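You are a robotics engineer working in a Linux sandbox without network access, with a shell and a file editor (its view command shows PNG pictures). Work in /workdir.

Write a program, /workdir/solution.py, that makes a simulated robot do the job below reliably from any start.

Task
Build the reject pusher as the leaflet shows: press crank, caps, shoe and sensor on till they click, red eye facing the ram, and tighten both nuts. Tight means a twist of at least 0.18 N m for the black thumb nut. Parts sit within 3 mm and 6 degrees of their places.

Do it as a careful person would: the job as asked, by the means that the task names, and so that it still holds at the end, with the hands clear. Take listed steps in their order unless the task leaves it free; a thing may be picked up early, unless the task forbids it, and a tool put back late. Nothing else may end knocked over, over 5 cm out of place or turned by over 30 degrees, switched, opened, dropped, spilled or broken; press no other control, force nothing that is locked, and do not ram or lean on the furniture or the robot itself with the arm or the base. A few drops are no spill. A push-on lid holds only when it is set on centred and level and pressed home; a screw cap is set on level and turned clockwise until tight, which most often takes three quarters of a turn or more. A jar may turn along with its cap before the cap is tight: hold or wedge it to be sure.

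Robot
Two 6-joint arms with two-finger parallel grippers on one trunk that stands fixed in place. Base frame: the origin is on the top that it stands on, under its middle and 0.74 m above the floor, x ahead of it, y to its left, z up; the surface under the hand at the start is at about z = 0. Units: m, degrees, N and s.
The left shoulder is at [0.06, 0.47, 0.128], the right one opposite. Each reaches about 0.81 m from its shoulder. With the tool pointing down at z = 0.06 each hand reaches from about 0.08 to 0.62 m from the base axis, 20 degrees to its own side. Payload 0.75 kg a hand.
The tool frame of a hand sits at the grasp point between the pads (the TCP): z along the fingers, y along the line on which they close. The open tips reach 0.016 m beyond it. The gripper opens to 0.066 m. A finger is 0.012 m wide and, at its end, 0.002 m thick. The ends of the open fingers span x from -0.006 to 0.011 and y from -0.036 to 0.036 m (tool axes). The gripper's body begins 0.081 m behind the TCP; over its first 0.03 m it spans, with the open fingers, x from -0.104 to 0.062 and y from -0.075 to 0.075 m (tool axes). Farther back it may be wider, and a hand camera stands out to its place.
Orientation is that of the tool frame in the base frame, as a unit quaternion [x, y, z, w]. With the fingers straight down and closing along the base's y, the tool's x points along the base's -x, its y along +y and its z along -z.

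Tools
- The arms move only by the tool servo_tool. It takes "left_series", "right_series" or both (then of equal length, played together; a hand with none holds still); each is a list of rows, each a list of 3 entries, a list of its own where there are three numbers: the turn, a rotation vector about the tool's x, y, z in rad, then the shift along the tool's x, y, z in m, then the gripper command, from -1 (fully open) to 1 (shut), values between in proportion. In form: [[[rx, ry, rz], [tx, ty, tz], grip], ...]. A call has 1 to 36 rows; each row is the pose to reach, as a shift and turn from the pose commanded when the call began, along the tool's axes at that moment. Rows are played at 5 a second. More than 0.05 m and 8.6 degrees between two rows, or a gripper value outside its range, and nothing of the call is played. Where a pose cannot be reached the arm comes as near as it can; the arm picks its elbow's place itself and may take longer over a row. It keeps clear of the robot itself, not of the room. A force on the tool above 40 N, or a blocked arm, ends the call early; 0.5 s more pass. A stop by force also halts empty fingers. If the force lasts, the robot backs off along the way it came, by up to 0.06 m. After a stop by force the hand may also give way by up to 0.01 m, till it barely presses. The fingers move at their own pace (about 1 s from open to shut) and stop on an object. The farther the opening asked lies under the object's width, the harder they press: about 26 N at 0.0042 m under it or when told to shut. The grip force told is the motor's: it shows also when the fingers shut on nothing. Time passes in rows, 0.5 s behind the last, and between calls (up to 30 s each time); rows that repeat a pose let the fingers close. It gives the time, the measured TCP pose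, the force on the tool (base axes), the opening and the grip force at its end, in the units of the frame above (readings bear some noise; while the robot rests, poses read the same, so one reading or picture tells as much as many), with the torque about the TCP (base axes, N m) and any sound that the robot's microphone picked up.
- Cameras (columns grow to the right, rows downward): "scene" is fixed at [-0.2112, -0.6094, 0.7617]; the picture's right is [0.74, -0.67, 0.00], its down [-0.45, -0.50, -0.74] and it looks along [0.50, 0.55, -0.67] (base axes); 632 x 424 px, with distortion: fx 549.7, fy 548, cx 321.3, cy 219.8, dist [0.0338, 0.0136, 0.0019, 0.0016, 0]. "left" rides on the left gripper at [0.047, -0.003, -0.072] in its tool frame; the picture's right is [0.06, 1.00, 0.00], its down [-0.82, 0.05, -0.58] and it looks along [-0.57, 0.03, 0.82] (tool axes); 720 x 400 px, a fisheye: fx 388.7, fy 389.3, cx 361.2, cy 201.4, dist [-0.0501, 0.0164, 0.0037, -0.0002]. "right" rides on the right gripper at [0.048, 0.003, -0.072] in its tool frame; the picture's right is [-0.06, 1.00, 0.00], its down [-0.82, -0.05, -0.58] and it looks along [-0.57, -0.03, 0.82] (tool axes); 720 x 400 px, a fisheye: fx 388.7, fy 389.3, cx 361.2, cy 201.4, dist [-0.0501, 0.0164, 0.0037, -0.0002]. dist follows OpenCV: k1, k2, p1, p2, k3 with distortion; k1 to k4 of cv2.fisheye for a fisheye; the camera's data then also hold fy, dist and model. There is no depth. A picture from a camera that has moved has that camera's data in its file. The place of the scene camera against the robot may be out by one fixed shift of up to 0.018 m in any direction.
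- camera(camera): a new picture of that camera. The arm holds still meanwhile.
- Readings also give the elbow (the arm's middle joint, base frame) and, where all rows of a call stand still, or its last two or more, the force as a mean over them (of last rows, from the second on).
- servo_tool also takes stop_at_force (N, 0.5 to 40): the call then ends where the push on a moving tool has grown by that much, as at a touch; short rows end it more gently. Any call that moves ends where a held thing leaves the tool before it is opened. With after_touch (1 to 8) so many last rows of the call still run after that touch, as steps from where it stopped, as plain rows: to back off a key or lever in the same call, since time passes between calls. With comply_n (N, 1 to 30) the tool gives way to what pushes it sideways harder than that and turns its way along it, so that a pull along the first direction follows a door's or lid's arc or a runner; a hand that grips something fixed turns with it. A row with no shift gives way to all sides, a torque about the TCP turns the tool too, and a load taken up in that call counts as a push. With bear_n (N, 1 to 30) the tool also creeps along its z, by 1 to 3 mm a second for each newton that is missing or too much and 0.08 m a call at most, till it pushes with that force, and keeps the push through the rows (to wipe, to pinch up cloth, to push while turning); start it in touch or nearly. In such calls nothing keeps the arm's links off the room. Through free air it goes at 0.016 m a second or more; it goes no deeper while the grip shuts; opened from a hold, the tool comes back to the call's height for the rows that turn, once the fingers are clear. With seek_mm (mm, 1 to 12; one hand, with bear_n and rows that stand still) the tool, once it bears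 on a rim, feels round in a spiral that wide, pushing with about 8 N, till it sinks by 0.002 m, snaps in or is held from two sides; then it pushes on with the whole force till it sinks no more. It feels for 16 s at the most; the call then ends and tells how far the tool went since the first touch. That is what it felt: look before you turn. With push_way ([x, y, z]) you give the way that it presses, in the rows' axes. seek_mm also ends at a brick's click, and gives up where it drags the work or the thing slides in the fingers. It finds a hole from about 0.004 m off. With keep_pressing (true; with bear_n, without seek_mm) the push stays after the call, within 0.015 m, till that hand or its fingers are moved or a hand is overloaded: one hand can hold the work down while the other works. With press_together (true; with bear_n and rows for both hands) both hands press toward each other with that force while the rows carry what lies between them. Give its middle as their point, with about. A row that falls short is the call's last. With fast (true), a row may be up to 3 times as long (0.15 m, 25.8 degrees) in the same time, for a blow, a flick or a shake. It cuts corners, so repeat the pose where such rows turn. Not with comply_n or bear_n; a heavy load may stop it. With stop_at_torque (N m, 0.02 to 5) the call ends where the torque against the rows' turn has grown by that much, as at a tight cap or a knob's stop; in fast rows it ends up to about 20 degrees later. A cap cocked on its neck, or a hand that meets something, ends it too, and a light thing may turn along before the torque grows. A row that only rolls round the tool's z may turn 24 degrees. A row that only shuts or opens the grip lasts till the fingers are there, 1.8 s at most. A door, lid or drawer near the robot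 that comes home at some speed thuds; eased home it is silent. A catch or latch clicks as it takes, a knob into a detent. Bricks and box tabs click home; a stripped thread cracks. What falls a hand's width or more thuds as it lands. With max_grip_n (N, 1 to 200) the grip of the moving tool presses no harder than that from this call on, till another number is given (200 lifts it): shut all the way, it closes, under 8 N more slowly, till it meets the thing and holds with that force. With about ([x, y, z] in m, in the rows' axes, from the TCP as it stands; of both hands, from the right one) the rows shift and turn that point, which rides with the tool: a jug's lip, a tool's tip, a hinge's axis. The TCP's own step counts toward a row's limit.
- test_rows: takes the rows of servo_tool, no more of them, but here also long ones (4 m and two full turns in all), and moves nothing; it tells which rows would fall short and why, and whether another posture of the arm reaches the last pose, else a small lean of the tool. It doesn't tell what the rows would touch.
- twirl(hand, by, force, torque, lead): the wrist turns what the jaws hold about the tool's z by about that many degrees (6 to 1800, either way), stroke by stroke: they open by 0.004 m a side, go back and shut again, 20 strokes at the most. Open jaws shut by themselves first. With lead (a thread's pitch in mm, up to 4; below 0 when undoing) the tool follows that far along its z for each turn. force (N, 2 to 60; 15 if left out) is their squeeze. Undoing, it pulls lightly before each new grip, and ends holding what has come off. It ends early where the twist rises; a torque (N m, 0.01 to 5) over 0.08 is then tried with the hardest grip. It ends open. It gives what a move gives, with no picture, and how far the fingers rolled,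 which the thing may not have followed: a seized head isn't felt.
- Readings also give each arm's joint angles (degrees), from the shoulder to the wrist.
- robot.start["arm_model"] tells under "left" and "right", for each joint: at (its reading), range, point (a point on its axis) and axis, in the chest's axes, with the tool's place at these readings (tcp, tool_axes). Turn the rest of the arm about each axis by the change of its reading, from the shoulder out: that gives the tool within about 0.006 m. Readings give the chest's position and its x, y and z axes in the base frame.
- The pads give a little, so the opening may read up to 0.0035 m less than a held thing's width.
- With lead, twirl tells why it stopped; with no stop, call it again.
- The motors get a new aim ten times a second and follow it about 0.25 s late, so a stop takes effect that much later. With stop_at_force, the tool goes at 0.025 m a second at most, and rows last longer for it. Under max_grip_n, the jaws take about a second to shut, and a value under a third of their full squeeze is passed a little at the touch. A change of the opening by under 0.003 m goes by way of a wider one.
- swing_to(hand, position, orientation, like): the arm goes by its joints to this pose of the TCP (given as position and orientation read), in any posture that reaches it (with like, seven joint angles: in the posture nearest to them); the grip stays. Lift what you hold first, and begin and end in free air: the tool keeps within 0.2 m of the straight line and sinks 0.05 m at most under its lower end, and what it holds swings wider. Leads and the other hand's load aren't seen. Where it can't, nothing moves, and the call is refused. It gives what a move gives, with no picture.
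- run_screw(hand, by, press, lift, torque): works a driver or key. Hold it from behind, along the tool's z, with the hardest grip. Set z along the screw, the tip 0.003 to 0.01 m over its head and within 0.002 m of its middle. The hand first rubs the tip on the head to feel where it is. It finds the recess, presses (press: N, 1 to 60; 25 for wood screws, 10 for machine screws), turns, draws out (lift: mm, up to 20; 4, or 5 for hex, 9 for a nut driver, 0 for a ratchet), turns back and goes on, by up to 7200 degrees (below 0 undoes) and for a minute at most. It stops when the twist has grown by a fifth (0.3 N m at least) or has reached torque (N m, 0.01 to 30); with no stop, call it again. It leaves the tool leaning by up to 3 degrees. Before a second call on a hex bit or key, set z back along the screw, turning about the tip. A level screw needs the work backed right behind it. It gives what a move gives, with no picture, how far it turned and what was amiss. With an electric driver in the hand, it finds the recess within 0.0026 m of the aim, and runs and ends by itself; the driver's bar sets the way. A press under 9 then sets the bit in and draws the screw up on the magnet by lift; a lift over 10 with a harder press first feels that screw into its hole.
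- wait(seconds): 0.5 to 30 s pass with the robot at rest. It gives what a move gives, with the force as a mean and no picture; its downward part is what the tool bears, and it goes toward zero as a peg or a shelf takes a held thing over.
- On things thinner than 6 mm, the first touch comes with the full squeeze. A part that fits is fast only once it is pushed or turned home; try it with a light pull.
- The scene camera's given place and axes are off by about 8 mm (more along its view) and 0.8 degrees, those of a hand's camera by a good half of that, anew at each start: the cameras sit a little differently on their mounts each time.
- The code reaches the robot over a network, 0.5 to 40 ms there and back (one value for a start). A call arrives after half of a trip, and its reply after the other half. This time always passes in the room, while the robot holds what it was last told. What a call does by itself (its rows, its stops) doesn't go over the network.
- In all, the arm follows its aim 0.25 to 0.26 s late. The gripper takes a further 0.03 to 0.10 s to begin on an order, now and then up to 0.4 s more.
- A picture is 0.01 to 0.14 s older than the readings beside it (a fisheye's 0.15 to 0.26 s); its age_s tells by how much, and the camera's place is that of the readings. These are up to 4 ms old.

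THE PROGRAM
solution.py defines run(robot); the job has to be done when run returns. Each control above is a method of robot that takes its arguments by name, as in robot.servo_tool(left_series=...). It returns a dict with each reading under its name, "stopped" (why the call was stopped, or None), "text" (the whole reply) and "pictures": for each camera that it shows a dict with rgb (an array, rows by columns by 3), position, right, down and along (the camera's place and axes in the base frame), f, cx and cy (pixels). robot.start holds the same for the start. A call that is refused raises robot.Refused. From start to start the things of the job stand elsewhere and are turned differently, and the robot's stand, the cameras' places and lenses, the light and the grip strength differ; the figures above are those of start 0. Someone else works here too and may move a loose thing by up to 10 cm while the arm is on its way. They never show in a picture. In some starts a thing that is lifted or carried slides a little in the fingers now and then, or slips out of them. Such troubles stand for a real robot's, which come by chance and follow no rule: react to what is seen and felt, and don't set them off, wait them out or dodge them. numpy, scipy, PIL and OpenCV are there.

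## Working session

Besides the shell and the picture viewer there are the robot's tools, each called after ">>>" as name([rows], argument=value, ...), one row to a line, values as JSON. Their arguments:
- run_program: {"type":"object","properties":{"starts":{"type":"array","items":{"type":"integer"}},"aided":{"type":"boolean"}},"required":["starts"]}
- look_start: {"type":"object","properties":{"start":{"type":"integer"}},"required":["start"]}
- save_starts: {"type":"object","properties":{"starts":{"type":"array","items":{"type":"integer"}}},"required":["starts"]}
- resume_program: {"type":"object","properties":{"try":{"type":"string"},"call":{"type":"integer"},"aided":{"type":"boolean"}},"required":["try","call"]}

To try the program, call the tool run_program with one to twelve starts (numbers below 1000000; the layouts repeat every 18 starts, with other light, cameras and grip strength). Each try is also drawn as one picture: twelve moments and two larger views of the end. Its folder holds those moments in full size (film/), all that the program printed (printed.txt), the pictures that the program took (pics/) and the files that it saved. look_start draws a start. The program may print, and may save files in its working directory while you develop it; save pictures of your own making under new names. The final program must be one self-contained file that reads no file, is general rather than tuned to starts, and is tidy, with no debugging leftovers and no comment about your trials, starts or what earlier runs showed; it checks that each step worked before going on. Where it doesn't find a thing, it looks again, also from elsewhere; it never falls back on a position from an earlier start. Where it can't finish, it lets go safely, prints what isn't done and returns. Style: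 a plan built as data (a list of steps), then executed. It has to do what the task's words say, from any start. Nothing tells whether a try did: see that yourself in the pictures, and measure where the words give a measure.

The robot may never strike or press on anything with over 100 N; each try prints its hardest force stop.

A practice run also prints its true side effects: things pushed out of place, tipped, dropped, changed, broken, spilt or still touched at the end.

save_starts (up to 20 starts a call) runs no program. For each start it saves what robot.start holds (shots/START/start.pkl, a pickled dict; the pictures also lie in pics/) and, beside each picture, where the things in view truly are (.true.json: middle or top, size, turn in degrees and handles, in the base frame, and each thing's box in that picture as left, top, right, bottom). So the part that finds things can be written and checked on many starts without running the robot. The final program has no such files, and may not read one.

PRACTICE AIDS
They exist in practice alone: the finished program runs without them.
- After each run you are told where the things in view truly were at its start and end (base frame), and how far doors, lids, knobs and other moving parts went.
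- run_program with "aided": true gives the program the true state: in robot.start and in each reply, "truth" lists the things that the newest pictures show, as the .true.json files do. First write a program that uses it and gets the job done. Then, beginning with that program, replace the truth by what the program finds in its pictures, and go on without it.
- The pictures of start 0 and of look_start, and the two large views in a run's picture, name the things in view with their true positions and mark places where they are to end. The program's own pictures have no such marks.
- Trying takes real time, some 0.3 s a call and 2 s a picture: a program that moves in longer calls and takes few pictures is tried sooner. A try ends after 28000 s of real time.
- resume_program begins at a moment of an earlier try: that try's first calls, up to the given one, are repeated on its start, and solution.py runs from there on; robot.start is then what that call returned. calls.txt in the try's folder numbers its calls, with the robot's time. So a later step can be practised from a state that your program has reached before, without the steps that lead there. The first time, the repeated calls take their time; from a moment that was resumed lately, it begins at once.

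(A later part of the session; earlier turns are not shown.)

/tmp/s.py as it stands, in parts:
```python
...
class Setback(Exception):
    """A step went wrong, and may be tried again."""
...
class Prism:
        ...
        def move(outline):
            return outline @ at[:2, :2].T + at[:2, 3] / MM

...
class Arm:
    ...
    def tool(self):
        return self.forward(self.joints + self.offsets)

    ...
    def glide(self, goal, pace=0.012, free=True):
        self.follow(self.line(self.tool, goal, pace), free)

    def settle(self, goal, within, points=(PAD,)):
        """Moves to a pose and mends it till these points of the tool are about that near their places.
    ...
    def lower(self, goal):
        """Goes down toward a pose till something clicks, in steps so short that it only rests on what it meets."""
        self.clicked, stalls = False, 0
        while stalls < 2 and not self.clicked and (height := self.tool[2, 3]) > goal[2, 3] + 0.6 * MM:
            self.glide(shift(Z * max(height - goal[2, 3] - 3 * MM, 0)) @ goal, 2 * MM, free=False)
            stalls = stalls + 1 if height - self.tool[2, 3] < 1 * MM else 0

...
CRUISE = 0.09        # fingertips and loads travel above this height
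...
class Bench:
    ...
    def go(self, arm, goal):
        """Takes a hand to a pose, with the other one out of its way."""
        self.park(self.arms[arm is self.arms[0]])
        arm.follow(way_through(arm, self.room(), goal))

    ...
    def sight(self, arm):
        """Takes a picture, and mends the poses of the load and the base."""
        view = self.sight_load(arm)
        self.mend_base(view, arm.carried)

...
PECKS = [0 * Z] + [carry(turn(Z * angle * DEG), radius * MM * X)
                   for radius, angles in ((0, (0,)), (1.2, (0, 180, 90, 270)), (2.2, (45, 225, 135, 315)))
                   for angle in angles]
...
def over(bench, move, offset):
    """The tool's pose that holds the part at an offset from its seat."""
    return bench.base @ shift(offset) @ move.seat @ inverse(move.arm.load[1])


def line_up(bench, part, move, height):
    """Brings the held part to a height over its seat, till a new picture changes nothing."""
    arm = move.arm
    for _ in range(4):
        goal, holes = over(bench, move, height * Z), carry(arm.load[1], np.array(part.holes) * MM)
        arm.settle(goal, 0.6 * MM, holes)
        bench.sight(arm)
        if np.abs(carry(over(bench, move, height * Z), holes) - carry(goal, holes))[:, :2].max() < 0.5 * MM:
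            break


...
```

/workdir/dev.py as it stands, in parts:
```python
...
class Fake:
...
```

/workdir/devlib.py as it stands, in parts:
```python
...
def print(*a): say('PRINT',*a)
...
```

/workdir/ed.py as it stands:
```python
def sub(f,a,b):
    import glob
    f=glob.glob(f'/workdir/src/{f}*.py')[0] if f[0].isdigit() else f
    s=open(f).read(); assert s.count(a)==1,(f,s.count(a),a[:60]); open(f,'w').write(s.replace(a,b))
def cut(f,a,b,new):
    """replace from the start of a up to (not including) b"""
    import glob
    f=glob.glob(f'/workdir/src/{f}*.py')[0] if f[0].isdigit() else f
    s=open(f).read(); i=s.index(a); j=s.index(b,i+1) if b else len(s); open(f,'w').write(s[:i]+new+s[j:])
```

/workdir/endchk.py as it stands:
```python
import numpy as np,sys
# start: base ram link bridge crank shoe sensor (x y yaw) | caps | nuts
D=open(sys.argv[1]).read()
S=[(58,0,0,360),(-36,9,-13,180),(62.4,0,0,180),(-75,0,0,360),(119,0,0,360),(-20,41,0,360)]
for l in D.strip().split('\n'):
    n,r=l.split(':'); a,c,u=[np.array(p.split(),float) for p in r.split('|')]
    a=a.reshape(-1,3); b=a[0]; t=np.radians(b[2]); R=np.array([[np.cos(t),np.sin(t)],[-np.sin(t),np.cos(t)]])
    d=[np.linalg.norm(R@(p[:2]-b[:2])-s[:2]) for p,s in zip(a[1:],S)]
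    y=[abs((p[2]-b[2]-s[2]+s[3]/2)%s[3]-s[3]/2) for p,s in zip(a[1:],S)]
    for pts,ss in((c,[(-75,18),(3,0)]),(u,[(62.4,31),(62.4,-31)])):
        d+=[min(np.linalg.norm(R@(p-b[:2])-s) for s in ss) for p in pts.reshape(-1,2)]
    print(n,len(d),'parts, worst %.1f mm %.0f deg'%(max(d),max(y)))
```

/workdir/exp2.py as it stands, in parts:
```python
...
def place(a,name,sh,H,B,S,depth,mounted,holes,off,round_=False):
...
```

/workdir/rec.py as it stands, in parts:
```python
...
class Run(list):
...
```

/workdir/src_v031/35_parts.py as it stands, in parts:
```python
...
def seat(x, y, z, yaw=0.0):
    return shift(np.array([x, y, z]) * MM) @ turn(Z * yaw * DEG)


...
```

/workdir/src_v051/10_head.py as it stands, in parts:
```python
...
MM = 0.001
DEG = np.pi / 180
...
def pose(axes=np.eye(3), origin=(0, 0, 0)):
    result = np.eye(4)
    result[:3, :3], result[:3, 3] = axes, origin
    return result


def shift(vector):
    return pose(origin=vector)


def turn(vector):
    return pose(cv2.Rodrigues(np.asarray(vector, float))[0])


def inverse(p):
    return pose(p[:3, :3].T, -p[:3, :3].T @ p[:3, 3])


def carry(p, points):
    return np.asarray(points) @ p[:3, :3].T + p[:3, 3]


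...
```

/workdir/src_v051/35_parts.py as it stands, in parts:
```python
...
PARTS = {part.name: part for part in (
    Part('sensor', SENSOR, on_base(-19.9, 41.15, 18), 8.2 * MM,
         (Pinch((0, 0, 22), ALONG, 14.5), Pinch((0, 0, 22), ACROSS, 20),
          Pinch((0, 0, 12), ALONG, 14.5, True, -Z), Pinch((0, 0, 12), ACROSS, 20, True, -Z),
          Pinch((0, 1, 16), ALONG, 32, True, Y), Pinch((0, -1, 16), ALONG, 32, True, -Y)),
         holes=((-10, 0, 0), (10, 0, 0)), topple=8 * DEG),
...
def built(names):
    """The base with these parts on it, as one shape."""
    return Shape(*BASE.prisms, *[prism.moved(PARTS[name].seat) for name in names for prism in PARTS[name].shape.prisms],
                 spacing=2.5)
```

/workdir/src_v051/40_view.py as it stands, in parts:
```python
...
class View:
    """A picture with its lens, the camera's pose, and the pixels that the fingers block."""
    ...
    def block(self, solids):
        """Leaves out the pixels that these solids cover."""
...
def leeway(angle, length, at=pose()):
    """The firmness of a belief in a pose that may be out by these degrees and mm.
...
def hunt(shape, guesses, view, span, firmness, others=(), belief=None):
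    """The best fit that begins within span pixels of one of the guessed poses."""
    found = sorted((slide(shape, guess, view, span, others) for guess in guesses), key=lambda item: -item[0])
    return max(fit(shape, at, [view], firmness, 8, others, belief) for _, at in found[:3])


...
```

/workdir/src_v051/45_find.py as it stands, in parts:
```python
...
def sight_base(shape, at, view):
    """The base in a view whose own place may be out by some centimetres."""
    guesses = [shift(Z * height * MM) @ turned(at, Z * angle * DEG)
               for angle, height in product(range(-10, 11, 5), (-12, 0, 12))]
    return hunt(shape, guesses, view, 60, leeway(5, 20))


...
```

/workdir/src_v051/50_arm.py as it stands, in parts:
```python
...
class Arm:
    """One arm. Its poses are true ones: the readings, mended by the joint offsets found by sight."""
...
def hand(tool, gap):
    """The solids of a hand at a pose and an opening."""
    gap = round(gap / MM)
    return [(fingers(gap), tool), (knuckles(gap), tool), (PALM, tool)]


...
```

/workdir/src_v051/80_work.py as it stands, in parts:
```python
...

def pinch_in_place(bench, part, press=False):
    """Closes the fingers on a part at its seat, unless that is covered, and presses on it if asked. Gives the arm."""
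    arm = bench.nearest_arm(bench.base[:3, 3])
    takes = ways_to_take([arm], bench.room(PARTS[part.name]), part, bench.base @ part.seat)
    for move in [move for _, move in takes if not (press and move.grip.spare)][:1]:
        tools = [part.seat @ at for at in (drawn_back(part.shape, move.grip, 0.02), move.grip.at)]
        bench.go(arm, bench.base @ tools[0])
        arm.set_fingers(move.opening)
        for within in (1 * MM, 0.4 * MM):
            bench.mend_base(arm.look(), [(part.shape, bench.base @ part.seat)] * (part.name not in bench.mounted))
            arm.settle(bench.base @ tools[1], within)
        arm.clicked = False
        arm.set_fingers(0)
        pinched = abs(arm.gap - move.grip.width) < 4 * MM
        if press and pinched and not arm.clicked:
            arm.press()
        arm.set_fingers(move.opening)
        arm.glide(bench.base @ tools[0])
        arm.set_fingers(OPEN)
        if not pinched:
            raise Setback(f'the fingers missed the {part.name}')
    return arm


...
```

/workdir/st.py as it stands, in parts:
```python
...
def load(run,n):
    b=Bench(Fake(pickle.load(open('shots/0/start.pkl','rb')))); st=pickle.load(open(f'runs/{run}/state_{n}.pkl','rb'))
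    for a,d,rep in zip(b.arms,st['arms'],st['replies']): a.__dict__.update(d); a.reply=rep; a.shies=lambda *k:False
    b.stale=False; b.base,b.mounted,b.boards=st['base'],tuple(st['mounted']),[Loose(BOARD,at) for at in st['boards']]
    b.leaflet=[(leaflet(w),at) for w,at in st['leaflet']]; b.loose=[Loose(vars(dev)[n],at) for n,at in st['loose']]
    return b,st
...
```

View /workdir/v/a.png

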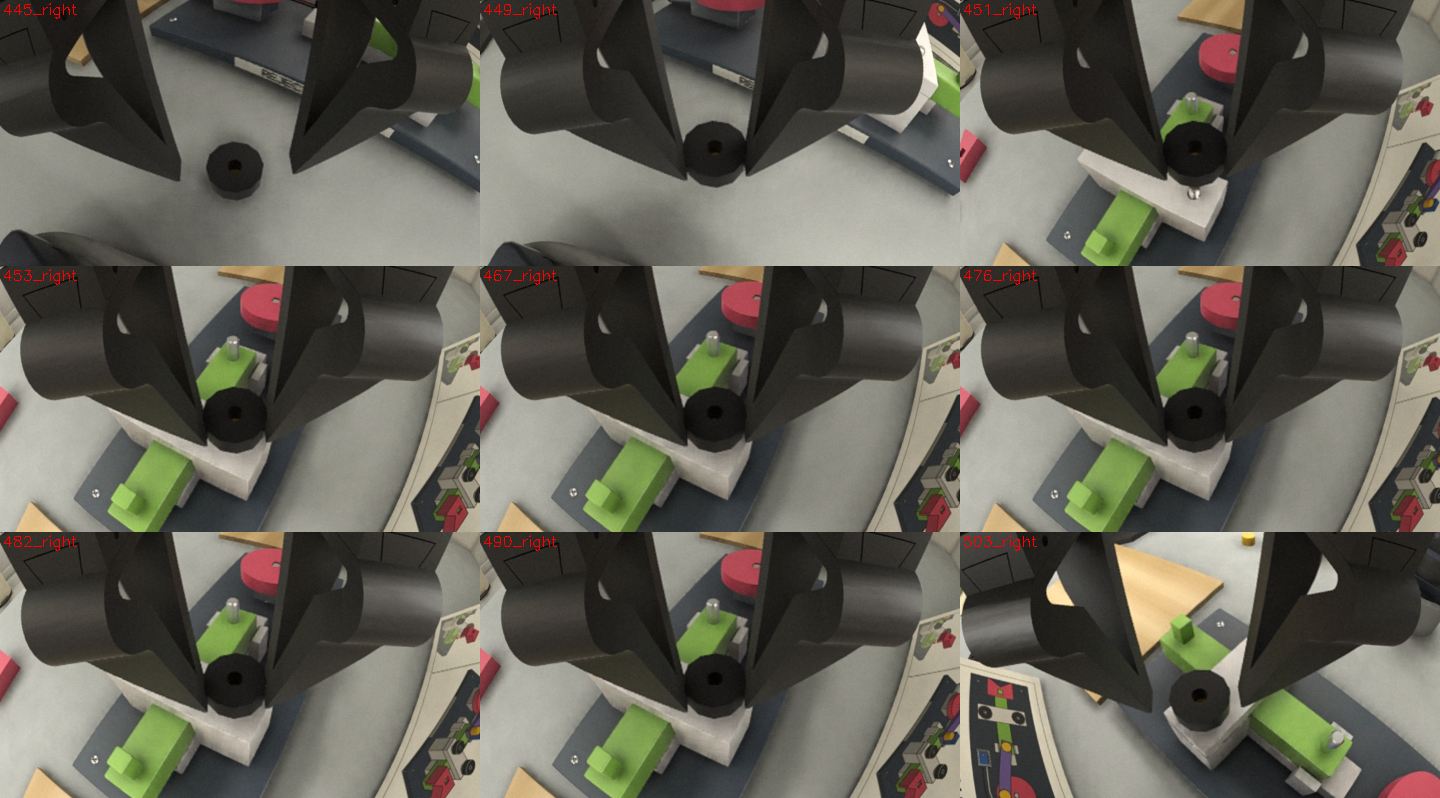

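```bash
cd /workdir && cat > ends51.txt <<'E'
138:224 31 28 276 58 28 188 21 15 279 60 -152 158 -4 26 330 87 28 187 58 28|150 12 227 32|264 87 293 32
102:224 33 29 274 61 29 188 23 16 279 63 -151 158 -3 28 327 90 29 187 59 29|150 13 226 34|263 90 293 35
90:268 33 -88 271 -24 -88 276 70 -101 271 -28 -88 265 108 -88 273 -85 -88 308 54 -88|283 109 268 31|301 -28 239 -30
92:254 19 -88 256 -40 -88 262 55 -101 257 -42 -87 251 94 -88 258 -101 -88 294 41 -88|269 95 254 15|225 -44 287 -42
93:212 -17 -90 212 -74 -90 221 19 -103 212 -79 -90 213 58 -91 212 -135 -90 253 3 -90|231 58 212 -19|243 -79 181 -79
94:230 -29 -95 226 -86 -95 242 6 -108 225 -91 85 237 46 -96 220 -147 -95 273 -13 -95|230 -32 255 44|256 -93 194 -88
96:302 37 -91 301 -20 -91 311 73 -104 301 -25 -91 303 112 -92 300 -81 -91 343 56 -91|321 111 301 35|270 -24 332 -25
97:211 -12 -91 211 -70 -91 221 24 -103 212 -74 -90 212 63 -91 211 -131 -91 253 7 -90|230 62 212 -15|242 -75 180 -74
99:236 35 34 284 68 34 201 22 21 287 70 -146 174 -7 34 335 102 34 196 58 34|163 8 239 37|270 95 304 44
100:279 30 -99 271 -26 -98 294 65 -112 271 -30 81 291 104 -99 262 -86 -99 323 44 -98|279 28 308 102|240 -26 301 -36
E
python3 endchk.py ends51.txt
cat > t.py <<'E'
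from rec import *
def pl(p):
    P=pose(np.c_[p['right'],p['down'],p['along']],p['position']); u,_,vt=np.linalg.svd(P[:3,:3]); P[:3,:3]=u@vt; return P
for d,ns,base,k in (('051_start94',(453,467,476,482,490),shift([.232,-.021,0])@turn(Z*-94*DEG),4),('047_start174',(1077,1094,1104,1114,1121),shift([.224,.031,0])@turn(Z*28*DEG),5)):
    sh=built(tuple(PARTS)[:k]); stud=list(PARTS.values())[k].seat[:3,3]; rel=None
    for n in ns:
        f=glob.glob(f'runs/{d}/pics/{n}_*.png')[0]; p=json.load(open(f[:-3]+'json')); a=Arm(Fake(pickle.load(open('shots/0/start.pkl','rb'))),f.split('_')[-1][:-4])
        v=View({**p,'rgb':cv2.imread(f)[:,:,::-1]},pl(p)); v.block(hand(v.place@inverse(a.mount),.024)[:2])
        F=sight_base(sh,base,v) if rel is None else hunt(sh,[shift(Z*h*MM)@v.place@rel for h in (-6,-3,0,3,6)],v,45,leeway(2,10))
        rel=inverse(v.place)@F.at
        print(d,n,f'{F.score:.2f}','cam',v.place[:3,3]*1000,'stud',carry(F.at,stud)*1000,'tilt',F.at[:2,2]/DEG)
E
python3 t.py
for f in runs/0{31,33}*/log.txt; do awk '/STEP (first|second) nut/{on=1;n=0} /STEP link/{on=0} on&&/-> seat/{s=1} on&&s&&/lowered/{printf "%s ", $0; printf "\n"; s=0}' $f; done | sed -E 's/.*left \[ *[-0-9.]+ +[-0-9.]+ +([-0-9.]+) *\].*/\1/' | sort -n | tr '\n' ' '
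```

```text
138 10 parts, worst 1.1 mm 2 deg
102 10 parts, worst 1.3 mm 1 deg
90 10 parts, worst 1.6 mm 0 deg
92 10 parts, worst 1.6 mm 1 deg
93 10 parts, worst 1.0 mm 1 deg
94 10 parts, worst 1.3 mm 1 deg
96 10 parts, worst 1.4 mm 1 deg
97 10 parts, worst 2.1 mm 1 deg
99 10 parts, worst 1.1 mm 0 deg
100 10 parts, worst 2.4 mm 1 deg
051_start94 453 0.50 cam [ 280.5 -132.   163.8] stud [255.55 -84.77  51.4 ] tilt [0.65 0.21]
051_start94 467 0.51 cam [ 280.1 -131.4  162.9] stud [254.64 -84.79  55.87] tilt [-0.3   1.14]
051_start94 476 0.51 cam [ 277.8 -131.   168.7] stud [254.24 -85.36  60.26] tilt [-1.63  2.1 ]
051_start94 482 0.51 cam [ 274.2 -128.7  175. ] stud [253.16 -85.01  65.02] tilt [-3.14  3.08]
051_start94 490 0.51 cam [ 271.2 -127.4  180.4] stud [252.43 -84.82  69.21] tilt [-4.42  3.97]
047_start174 1077 0.40 cam [336.1  64.3 162.6] stud [295.46  41.54  64.5 ] tilt [ 0.11 -1.41]
047_start174 1094 0.58 cam [335.9  63.6 161.1] stud [297.34  40.95  66.84] tilt [ 0.17 -1.05]
047_start174 1104 0.56 cam [332.7  63.  166. ] stud [296.29  41.22  70.71] tilt [-0.71 -1.84]
047_start174 1114 0.57 cam [330.3  63.3 172.5] stud [295.32  42.37  76.37] tilt [-2.16 -2.86]
047_start174 1121 0.58 cam [327.6  63.1 177.9] stud [294.76  42.9   80.69] tilt [-3.43 -2.93]
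6.6 6.6 6.7 7. 7.1 7.1 7.1 7.1 7.1 7.3 7.4 7.4 7.4 7.5 7.7 7.7 7.8 7.8 8. 8.1 8.1 8.1 8.1 8.2 8.3 8.3 8.3 8.4 8.4 8.5 8.6 8.6 8.6 8.7 8.8 8.9 8.9 9.2 9.4 12.3 
```

```bash
cd /workdir && cat > t.py <<'E'
from rec import *
out=[]
for d in sorted(glob.glob('runs/02[3-9]*/mot.pkl')+glob.glob('runs/0[3-9]*/mot.pkl')):
    d=d[5:-8]; R=Run(d); M=pickle.load(open(R.dir+'/mot.pkl','rb')); low=[m['call'] for m in M if 'lower' in m['who']]
    seq=[]
    for r in R+[dict(tag='')]:
        if r['tag']=='put_on' and len(r['fits'])>1: seq.append(r)
        elif seq:
            first=[i for i in range(len(seq)-1) if any(seq[i]['call']<c<seq[i+1]['call'] for c in low)]
            if first:
                s=seq[first[0]:]; p=(inverse(s[0]['fits'][1][1])@s[0]['fits'][0][1])[:3,3]; z=np.array([carry(x['fits'][1][1],p)[2] for x in s])*1000
                print(d,s[0]['fits'][0][0],(z-z[0])[1:].round(1))
            seq=[]
E
python3 t.py
python3 - <<'E'
from ed import *
cut('80','def line_up(','def pinch_in_place(','''def line_up(bench, part, move):
    """Brings the held part to just over its pins or walls, till a new picture changes nothing."""
    arm, above = move.arm, (part.entry + 5 * MM) * Z
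    for _ in range(4):
        goal, holes = over(bench, move, above), carry(arm.load[1], np.array(part.holes) * MM)
        arm.settle(goal, 0.6 * MM, holes)
        bench.sight(arm)
        if np.abs(carry(over(bench, move, above), holes) - carry(goal, holes))[:, :2].max() < 0.5 * MM:
            break


def put_on(bench, part, move):
    """Lines the held part up over its seat by sight and lowers it, feeling for the way in.

    A nut goes on so short a way that, in doubt, the height of its stud is felt too.
    Where the stud rises with the nut, the thread has caught already.
    """
    arm, pecks, stud_top = move.arm, list(PECKS), 0
    if part.turns:
        pecks.insert(1, 4.5 * MM * (move.seat @ move.grip.at)[:3, 1])
    bench.go(arm, over(bench, move, max(CRUISE - part.seat[2, 3], part.entry + 0.02) * Z))
    bench.sight(arm)
    line_up(bench, part, move)
    standing = bench.base
    for aside in pecks:
        arm.settle(over(bench, move, aside + (part.entry + 3 * MM) * Z), 0.5 * MM,
                   carry(arm.load[1], np.array(part.holes) * MM))
        arm.lower(over(bench, move, aside - 2 * MM * Z))
        height, rim = arm.tool[2, 3], over(bench, move, part.entry * Z)[2, 3]
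        stud_top = max(stud_top, height, rim)
        if arm.clicked or height < (stud_top - 2 * MM if part.turns else rim - 0.45 * part.entry):
            return
        arm.glide(shift(4 * MM * Z) @ arm.tool, free=False)
        line_up(bench, part, move)
        if part.turns and (bench.base @ part.seat - standing @ part.seat)[2, 3] > 2 * MM:
            bench.base = standing
            arm.lower(over(bench, move, 0 * Z))
            return
    raise Setback('it would not go on')


''')
E
cat src/*.py > /tmp/s.py && python3 -m py_compile /tmp/s.py
```

```text
023_start1 NUT [-1.5 -0.1 -0.3]
023_start15 BRIDGE [-0.1]
023_start15 NUT [0.2 0.  0.2]
023_start3 BRIDGE [-0.2]
023_start4 NUT [-0.3 -0.1 -0.1]
023_start4 SHOE [-0.1]
023_start5 SHOE [0.]
023_start9 NUT [-0.2 -0.2 -0.4 -0.2]
023_start9 NUT [ 0.1  0.1 -0.1]
024_start1 SENSOR [0.1]
024_start1 NUT [0.3 0.3 0.5]
024_start12 NUT [0.3 0.1 0.3]
024_start12 SHOE [0.]
024_start14 NUT [ 0.2 -0.2 -0.2]
024_start16 SHOE [0.]
024_start2 NUT [0.3 0.2 0.  0.3]
024_start3 RAM [-0.3]
024_start7 NUT [-0.  -0.5 -0.2]
024_start8 CRANK [-0.2 -0.2 -0.5 -0.5 -0.2 -0.1 -0.4 -0.2 -0.2 -0.  -0.2 -0. ]
025_start36 NUT [ 0.1 -0.1 -0.2]
025_start36 CAP [0.3]
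025_start40 NUT [-0.   0.1]
025_start44 NUT [0.2 0.1 0.1]
025_start45 SENSOR [ 0.   0.1 -0.   0.3  0.1]
025_start45 NUT [0.7 0.7 0.8]
025_start46 NUT [-0.   0.2  0.1]
025_start47 NUT [0.  0.1 0.4]
025_start47 SHOE [0.4]
025_start51 NUT [0.1 0.4 0.5]
025_start52 NUT [0.1 0.7 0.  0. ]
026_start37 NUT [-0.1 -0.4]
026_start38 NUT [0.7 0.5]
026_start48 NUT [-0.2 -0.2 -0.1]
026_start48 SHOE [0.4]
026_start50 NUT [-0.  -0.3 -0.2]
026_start53 NUT [-0.  -0.2]
026_start53 LINK [0.1]
028_start54 NUT [ 0.2  0.   0.1 -0.1]
028_start55 NUT [ 0.2 -0.   0.2]
028_start56 NUT [0.  0.1 0.2]
028_start56 NUT [ 0.1  0.2 -0.1  0.2]
028_start58 NUT [0.1 0.1 0.2]
028_start58 NUT [-0.1 -0. ]
028_start58 SHOE [-0.  -0.4 -0.2 -0.1]
028_start61 NUT [0.  0.3 0.2]
028_start62 NUT [0.4 0.3 0.1]
028_start63 NUT [-0.1  0.3 -0.1  0.4]
028_start63 NUT [ 0.  -0.2 -0.1]
028_start63 CAP [-0.1]
028_start66 NUT [ 0.1  0.2 -0.1]
029_start10 NUT [ 0.  -0.  -0.5]
029_start11 NUT [ 0.1  0.4 -0.2]
029_start11 LINK [0.5 0.5 0.9 0.7 0.3 0.9 1.  0.8 0.7 0.4 0.5]
029_start11 SHOE [0.1]
029_start11 SHOE [-0.   0.1]
029_start13 NUT [0.6 0.4 0.4]
029_start13 SHOE [0.5 0.5]
029_start13 SHOE [0.1]
029_start8 NUT [0.1 0.3 0. ]
030_start16 NUT [0.1 0.  0. ]
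030_start16 SHOE [0.4]
030_start2 NUT [ 0.4 -0.  -0.1]
030_start5 NUT [-0.3 -0.2 -0.1]
030_start7 NUT [-0.2 -0.1]
030_start7 CAP [0.2]
031_start64 NUT [0.2 0.1 0.2]
031_start65 NUT [0.5 0.2 0.1]
031_start67 CAP [0.3]
031_start68 NUT [ 0.1  0.1 -0. ]
031_start69 NUT [-0.2 -0.1]
031_start70 BRIDGE [0.2]
031_start70 NUT [0.5 0.5 0.5]
031_start70 NUT [ 0.2 -0.  -0.1]
031_start71 NUT [0.1 0.1 0.1]
031_start73 NUT [0.2 0.  0.2]
031_start88 NUT [0.4 0.4 0.3]
031_start88 NUT [-0.  -0.2 -0.2]
033_start106 NUT [ 0.4 -0.1 -0.3]
033_start106 CAP [-0.]
033_start81 SENSOR [ 0.  -0.2  0.  -0.2 -0. ]
033_start81 NUT [ 0.4  0.2 -0.1  0.1]
033_start83 CRANK [-0.2]
033_start83 NUT [0.3 0.3 0.2]
033_start84 CRANK [0.1]
033_start86 NUT [ 0.2 -0.2 -0. ]
033_start87 NUT [0.2 0.4 0.1]
033_start87 CAP [-0.2]
033_start89 NUT [ 0.2  0.3 -0. ]
033_start95 CAP [-0.2]
039_start81 CAP [-0.1]
039_start81 SHOE [0.1]
```

```bash
cd /workdir && grep -c "standing = bench.base" src/80_work.py && EXTRA='del PLAN[7:]' ./mk.sh
```

```text
1
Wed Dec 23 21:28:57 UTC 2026
```

>>> run_program(starts=[94,174])

```text
start 94: the program ran to its end; ended at 1007 s after 681 calls; force stops 0; side effects: none; picture: runs/052_start94/film.png
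truly, at the start (base frame, m): pusher base with its motor middle [0.232, -0.021, 0.034], turned -94.0 degrees; green ram middle [0.372, 0.266, 0.018], turned -43.0 degrees; purple link middle [0.253, 0.216, 0.019], turned -90.0 degrees; white bridge middle [0.149, -0.229, 0.013], turned -152.0 degrees; pink crank disc middle [0.257, 0.434, 0.014], turned -107.0 degrees; yellow pin cap middle [0.286, -0.459, 0.007], turned -33.0 degrees; yellow pin cap middle [0.024, -0.216, 0.007], turned 120.0 degrees; black thumb nut middle [0.106, -0.001, 0.008], turned -117.0 degrees; black thumb nut middle [0.387, -0.389, 0.008], turned -100.0 degrees; pink pusher shoe middle [-0.006, -0.149, 0.01], turned -178.0 degrees; blue sensor middle [0.196, 0.293, 0.024], turned 94.0 degrees; leaflet middle [0.474, -0.086, 0.133], turned -108.0 degrees; left parts board of the reject pusher middle [0.213, 0.264, 0.008], turned -90.0 degrees; right parts board of the reject pusher middle [0.207, -0.288, 0.004], turned -89.0 degrees
truly, at the end (base frame, m): pusher base with its motor middle [0.231, -0.021, 0.034], turned -94.0 degrees; green ram middle [0.227, -0.078, 0.046], turned -94.0 degrees; purple link middle [0.253, 0.216, 0.019], turned -90.0 degrees; white bridge middle [0.226, -0.082, 0.053], turned 86.0 degrees; pink crank disc middle [0.237, 0.054, 0.05], turned -94.0 degrees; yellow pin cap middle [0.286, -0.459, 0.007], turned -33.0 degrees; yellow pin cap middle [0.024, -0.216, 0.007], turned 120.0 degrees; black thumb nut middle [0.258, -0.085, 0.066], turned -58.0 degrees; black thumb nut middle [0.196, -0.081, 0.066], turned -72.0 degrees; pink pusher shoe middle [-0.006, -0.149, 0.01], turned -178.0 degrees; blue sensor middle [0.274, -0.004, 0.034], turned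 -94.0 degrees; right parts board of the reject pusher middle [0.207, -0.288, 0.004], turned -89.0 degrees; left parts board of the reject pusher middle [0.213, 0.264, 0.008], turned -90.0 degrees; leaflet middle [0.474, -0.086, 0.133], turned -108.0 degrees

start 174: the program ran to its end; ended at 1087 s after 998 calls; force stops 0; side effects: none; picture: runs/052_start174/film.png
truly, at the start (base frame, m): pusher base with its motor middle [0.224, 0.031, 0.034], turned 28.0 degrees; green ram middle [0.326, 0.489, 0.018], turned 5.0 degrees; purple link middle [0.303, 0.266, 0.019], turned -90.0 degrees; white bridge middle [0.17, -0.375, 0.005], turned -88.0 degrees; pink crank disc middle [0.172, 0.311, 0.021], turned 83.0 degrees; yellow pin cap middle [0.174, -0.119, 0.007], turned 68.0 degrees; yellow pin cap middle [0.192, -0.316, 0.015], turned -55.0 degrees; black thumb nut middle [0.242, -0.236, 0.016], turned -63.0 degrees; black thumb nut middle [0.134, -0.285, 0.008], turned 79.0 degrees; pink pusher shoe middle [0.345, -0.181, 0.018], turned 172.0 degrees; blue sensor middle [0.393, 0.367, 0.016], turned 88.0 degrees; left parts board of the reject pusher middle [0.263, 0.314, 0.008], turned -90.0 degrees; right parts board of the reject pusher middle [0.263, -0.246, 0.004], turned -90.0 degrees; leaflet middle [0.547, 0.104, 0.133], turned -105.0 degrees
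truly, at the end (base frame, m): pusher base with its motor middle [0.224, 0.033, 0.034], turned 29.0 degrees; green ram middle [0.275, 0.06, 0.046], turned 29.0 degrees; purple link middle [0.303, 0.266, 0.019], turned -90.0 degrees; white bridge middle [0.279, 0.063, 0.053], turned -151.0 degrees; pink crank disc middle [0.158, -0.004, 0.05], turned 29.0 degrees; yellow pin cap middle [0.174, -0.119, 0.007], turned 68.0 degrees; yellow pin cap middle [0.192, -0.316, 0.015], turned -55.0 degrees; black thumb nut middle [0.263, 0.09, 0.066], turned -80.0 degrees; black thumb nut middle [0.293, 0.035, 0.066], turned 5.0 degrees; pink pusher shoe middle [0.345, -0.181, 0.018], turned 172.0 degrees; blue sensor middle [0.186, 0.059, 0.034], turned 29.0 degrees; left parts board of the reject pusher middle [0.263, 0.314, 0.008], turned -90.0 degrees; right parts board of the reject pusher middle [0.263, -0.246, 0.004], turned -90.0 degrees; leaflet middle [0.547, 0.104, 0.133], turned -105.0 degrees
```

```bash
cd /workdir && cat src/*.py > solution.py; python3 tidy.py; for d in runs/052*; do echo == $d; grep -E "PRINT|CRASH|cal |pick right w30" $d/log.txt | cut -c1-160; sed -n '/STEP first nut/,$p' $d/log.txt | grep -E "STEP|lower|SEAT" | cut -c1-140; done
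```

```text
lines 2003 long [] trailing []
unused top [] dupes []
undefined []
suspicious [(1974, "print(f'{name}: {setback}')"), (1993, "print(f'standing clear: {setback}')"), (2002, "print('Not done:', ', '.join(name for _, name in steps))")]
== runs/052_start174
[63|94s|p23] cal [-0.2  0.2 -0.2  0.8 -1.3  1. ] [-0.5 -0.5  0.4  1.1 -0.8  0.7] [ 27.8 227.8  29.8]
[80|153s|p31] cal [-0.5  0.1 -0.2  1.  -1.1  0.6] [-0.6 -0.2  0.   1.2 -0.5  0.5] [ 27.9 227.2  30.7]
[450|451s|p67]  pick right w30 open38 lean30 cost0.8 q [  24.6   -1.5  143.1   12.1   67.  -164.9] -> seat [ 58.2  37.1  70.2  29.9  60.1 -72. ]
[493|523s|p74] STEP first nut cpu 86 rss 220 21:37:33
[512|571s|p80]   lower from [ 0.2 -0.3  9.2]
[516|577s|p80]   lowered; left [-0.3  0.8  4.3] F [0.4, 9.1, 8.0]
[549|644s|p88]   lower from [ 0.3 -0.3 12.6]
[553|651s|p88]   lowered; left [-0.6  0.   7.5] F [-1.2, -2.2, 14.5]
[639|782s|p97]   SEAT first nut score 0.69 n312 [-0.   0.   1.5 -0.4  0.5 -0.1] clicked False
[639|782s|p97] STEP second nut cpu 113 rss 220 21:42:38
[845|841s|p103]   lower from [ 0.5 -1.5  7.5]
[848|845s|p103]   lowered; left [0.3 0.2 3.7] F [1.1, 8.0, 12.5]
[882|915s|p112]   lower from [-0.5  0.  13.2]
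[885|920s|p112]   lowered; left [-0.3  0.4  8.9] F [6.4, -9.6, 15.6]
[894|928s|p114]   lower from [-0.3  0.7 13.1]
[897|933s|p114]   lowered; left [-0.1  0.2 11.5] F [4.3, -9.2, 15.8]
[904|940s|p115]   lower from [ 0.2 -0.2 12.9]
[907|944s|p115]   lowered; left [-0.4  0.7  8.5] F [3.6, -6.8, 15.3]
[997|1083s|p124]   SEAT second nut score 0.81 n312 [-0.2  0.3  1.9 -0.6  0.3 -0.3] clicked False
== runs/052_start94
[63|95s|p23] cal [-1.4  0.1  0.1  3.9  0.3 -3.5] [ 0.7 -0.   0.  -1.1 -1.1  2. ] [-93.3 232.6 -18. ]
[81|159s|p31] cal [-0.9  0.2  0.1  3.7  0.1 -2.8] [ 0.8 -0.  -0.3 -1.2 -0.8  2.3] [-93.5 232.5 -17.6]
[370|472s|p68]  pick right w30 open50 lean0 cost0.0 q [ 70.5  -3.5 136.5  -0.6  46.8 -47.1] -> seat [66.3 18.9 95.8 -0.5 65.3 70. ]
[402|535s|p75] STEP first nut cpu 92 rss 221 21:37:48
[429|608s|p83]   lower from [-0.1  0.1 13.5]
[433|614s|p83]   lowered; left [ 0.5 -0.7  8.6] F [0.1, -1.2, 13.8]
[440|620s|p85]   lower from [-0.6  0.4 13.3]
[443|625s|p85]   lowered; left [ 0.4  0.3 11.3] F [-0.5, -1.3, 10.2]
[451|633s|p86]   lower from [-0.3  0.8 13.3]
[454|638s|p86]   lowered; left [ 0.4  1.1 11.2] F [4.3, 8.0, 15.3]
[460|644s|p87]   lower from [-0.1 -0.2 12.9]
[464|650s|p87]   lowered; left [0.3 0.2 8.3] F [2.2, 4.4, 15.7]
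[557|795s|p96]   SEAT first nut score 0.75 n312 [ 0.2  0.5  1.9  0.4  0.4 -0.1] clicked False
[557|795s|p96] STEP second nut cpu 112 rss 221 21:42:49
[577|843s|p104]   lower from [-0.   0.4 12.6]
[581|849s|p104]   lowered; left [-0.1 -0.4  8. ] F [0.2, -3.4, 10.7]
[680|1002s|p114]   SEAT second nut score 0.79 n326 [-0.1  0.2 -2.3  0.1  0.  -0.1] clicked False
```

```bash
cd /workdir && cat src/*.py | md5sum && md5sum solution.py && python3 tidy.py; cp solution.py final_053.py; wc -l solution.py; cat ends51.txt | head -30; cat endchk.py
```

```text
156c947591fc4304fd89d4a45af64442  -
156c947591fc4304fd89d4a45af64442  solution.py
lines 2003 long [] trailing []
unused top [] dupes []
undefined []
suspicious [(1974, "print(f'{name}: {setback}')"), (1993, "print(f'standing clear: {setback}')"), (2002, "print('Not done:', ', '.join(name for _, name in steps))")]
2002 solution.py
138:224 31 28 276 58 28 188 21 15 279 60 -152 158 -4 26 330 87 28 187 58 28|150 12 227 32|264 87 293 32
102:224 33 29 274 61 29 188 23 16 279 63 -151 158 -3 28 327 90 29 187 59 29|150 13 226 34|263 90 293 35
90:268 33 -88 271 -24 -88 276 70 -101 271 -28 -88 265 108 -88 273 -85 -88 308 54 -88|283 109 268 31|301 -28 239 -30
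92:254 19 -88 256 -40 -88 262 55 -101 257 -42 -87 251 94 -88 258 -101 -88 294 41 -88|269 95 254 15|225 -44 287 -42
93:212 -17 -90 212 -74 -90 221 19 -103 212 -79 -90 213 58 -91 212 -135 -90 253 3 -90|231 58 212 -19|243 -79 181 -79
94:230 -29 -95 226 -86 -95 242 6 -108 225 -91 85 237 46 -96 220 -147 -95 273 -13 -95|230 -32 255 44|256 -93 194 -88
96:302 37 -91 301 -20 -91 311 73 -104 301 -25 -91 303 112 -92 300 -81 -91 343 56 -91|321 111 301 35|270 -24 332 -25
97:211 -12 -91 211 -70 -91 221 24 -103 212 -74 -90 212 63 -91 211 -131 -91 253 7 -90|230 62 212 -15|242 -75 180 -74
99:236 35 34 284 68 34 201 22 21 287 70 -146 174 -7 34 335 102 34 196 58 34|163 8 239 37|270 95 304 44
100:279 30 -99 271 -26 -98 294 65 -112 271 -30 81 291 104 -99 262 -86 -99 323 44 -98|279 28 308 102|240 -26 301 -36
import numpy as np,sys
# start: base ram link bridge crank shoe sensor (x y yaw) | caps | nuts
D=open(sys.argv[1]).read()
S=[(58,0,0,360),(-36,9,-13,180),(62.4,0,0,180),(-75,0,0,360),(119,0,0,360),(-20,41,0,360)]
for l in D.strip().split('\n'):
    n,r=l.split(':'); a,c,u=[np.array(p.split(),float) for p in r.split('|')]
    a=a.reshape(-1,3); b=a[0]; t=np.radians(b[2]); R=np.array([[np.cos(t),np.sin(t)],[-np.sin(t),np.cos(t)]])
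    d=[np.linalg.norm(R@(p[:2]-b[:2])-s[:2]) for p,s in zip(a[1:],S)]
    y=[abs((p[2]-b[2]-s[2]+s[3]/2)%s[3]-s[3]/2) for p,s in zip(a[1:],S)]
    for pts,ss in((c,[(-75,18),(3,0)]),(u,[(62.4,31),(62.4,-31)])):
        d+=[min(np.linalg.norm(R@(p-b[:2])-s) for s in ss) for p in pts.reshape(-1,2)]
    print(n,len(d),'parts, worst %.1f mm %.0f deg'%(max(d),max(y)))
```

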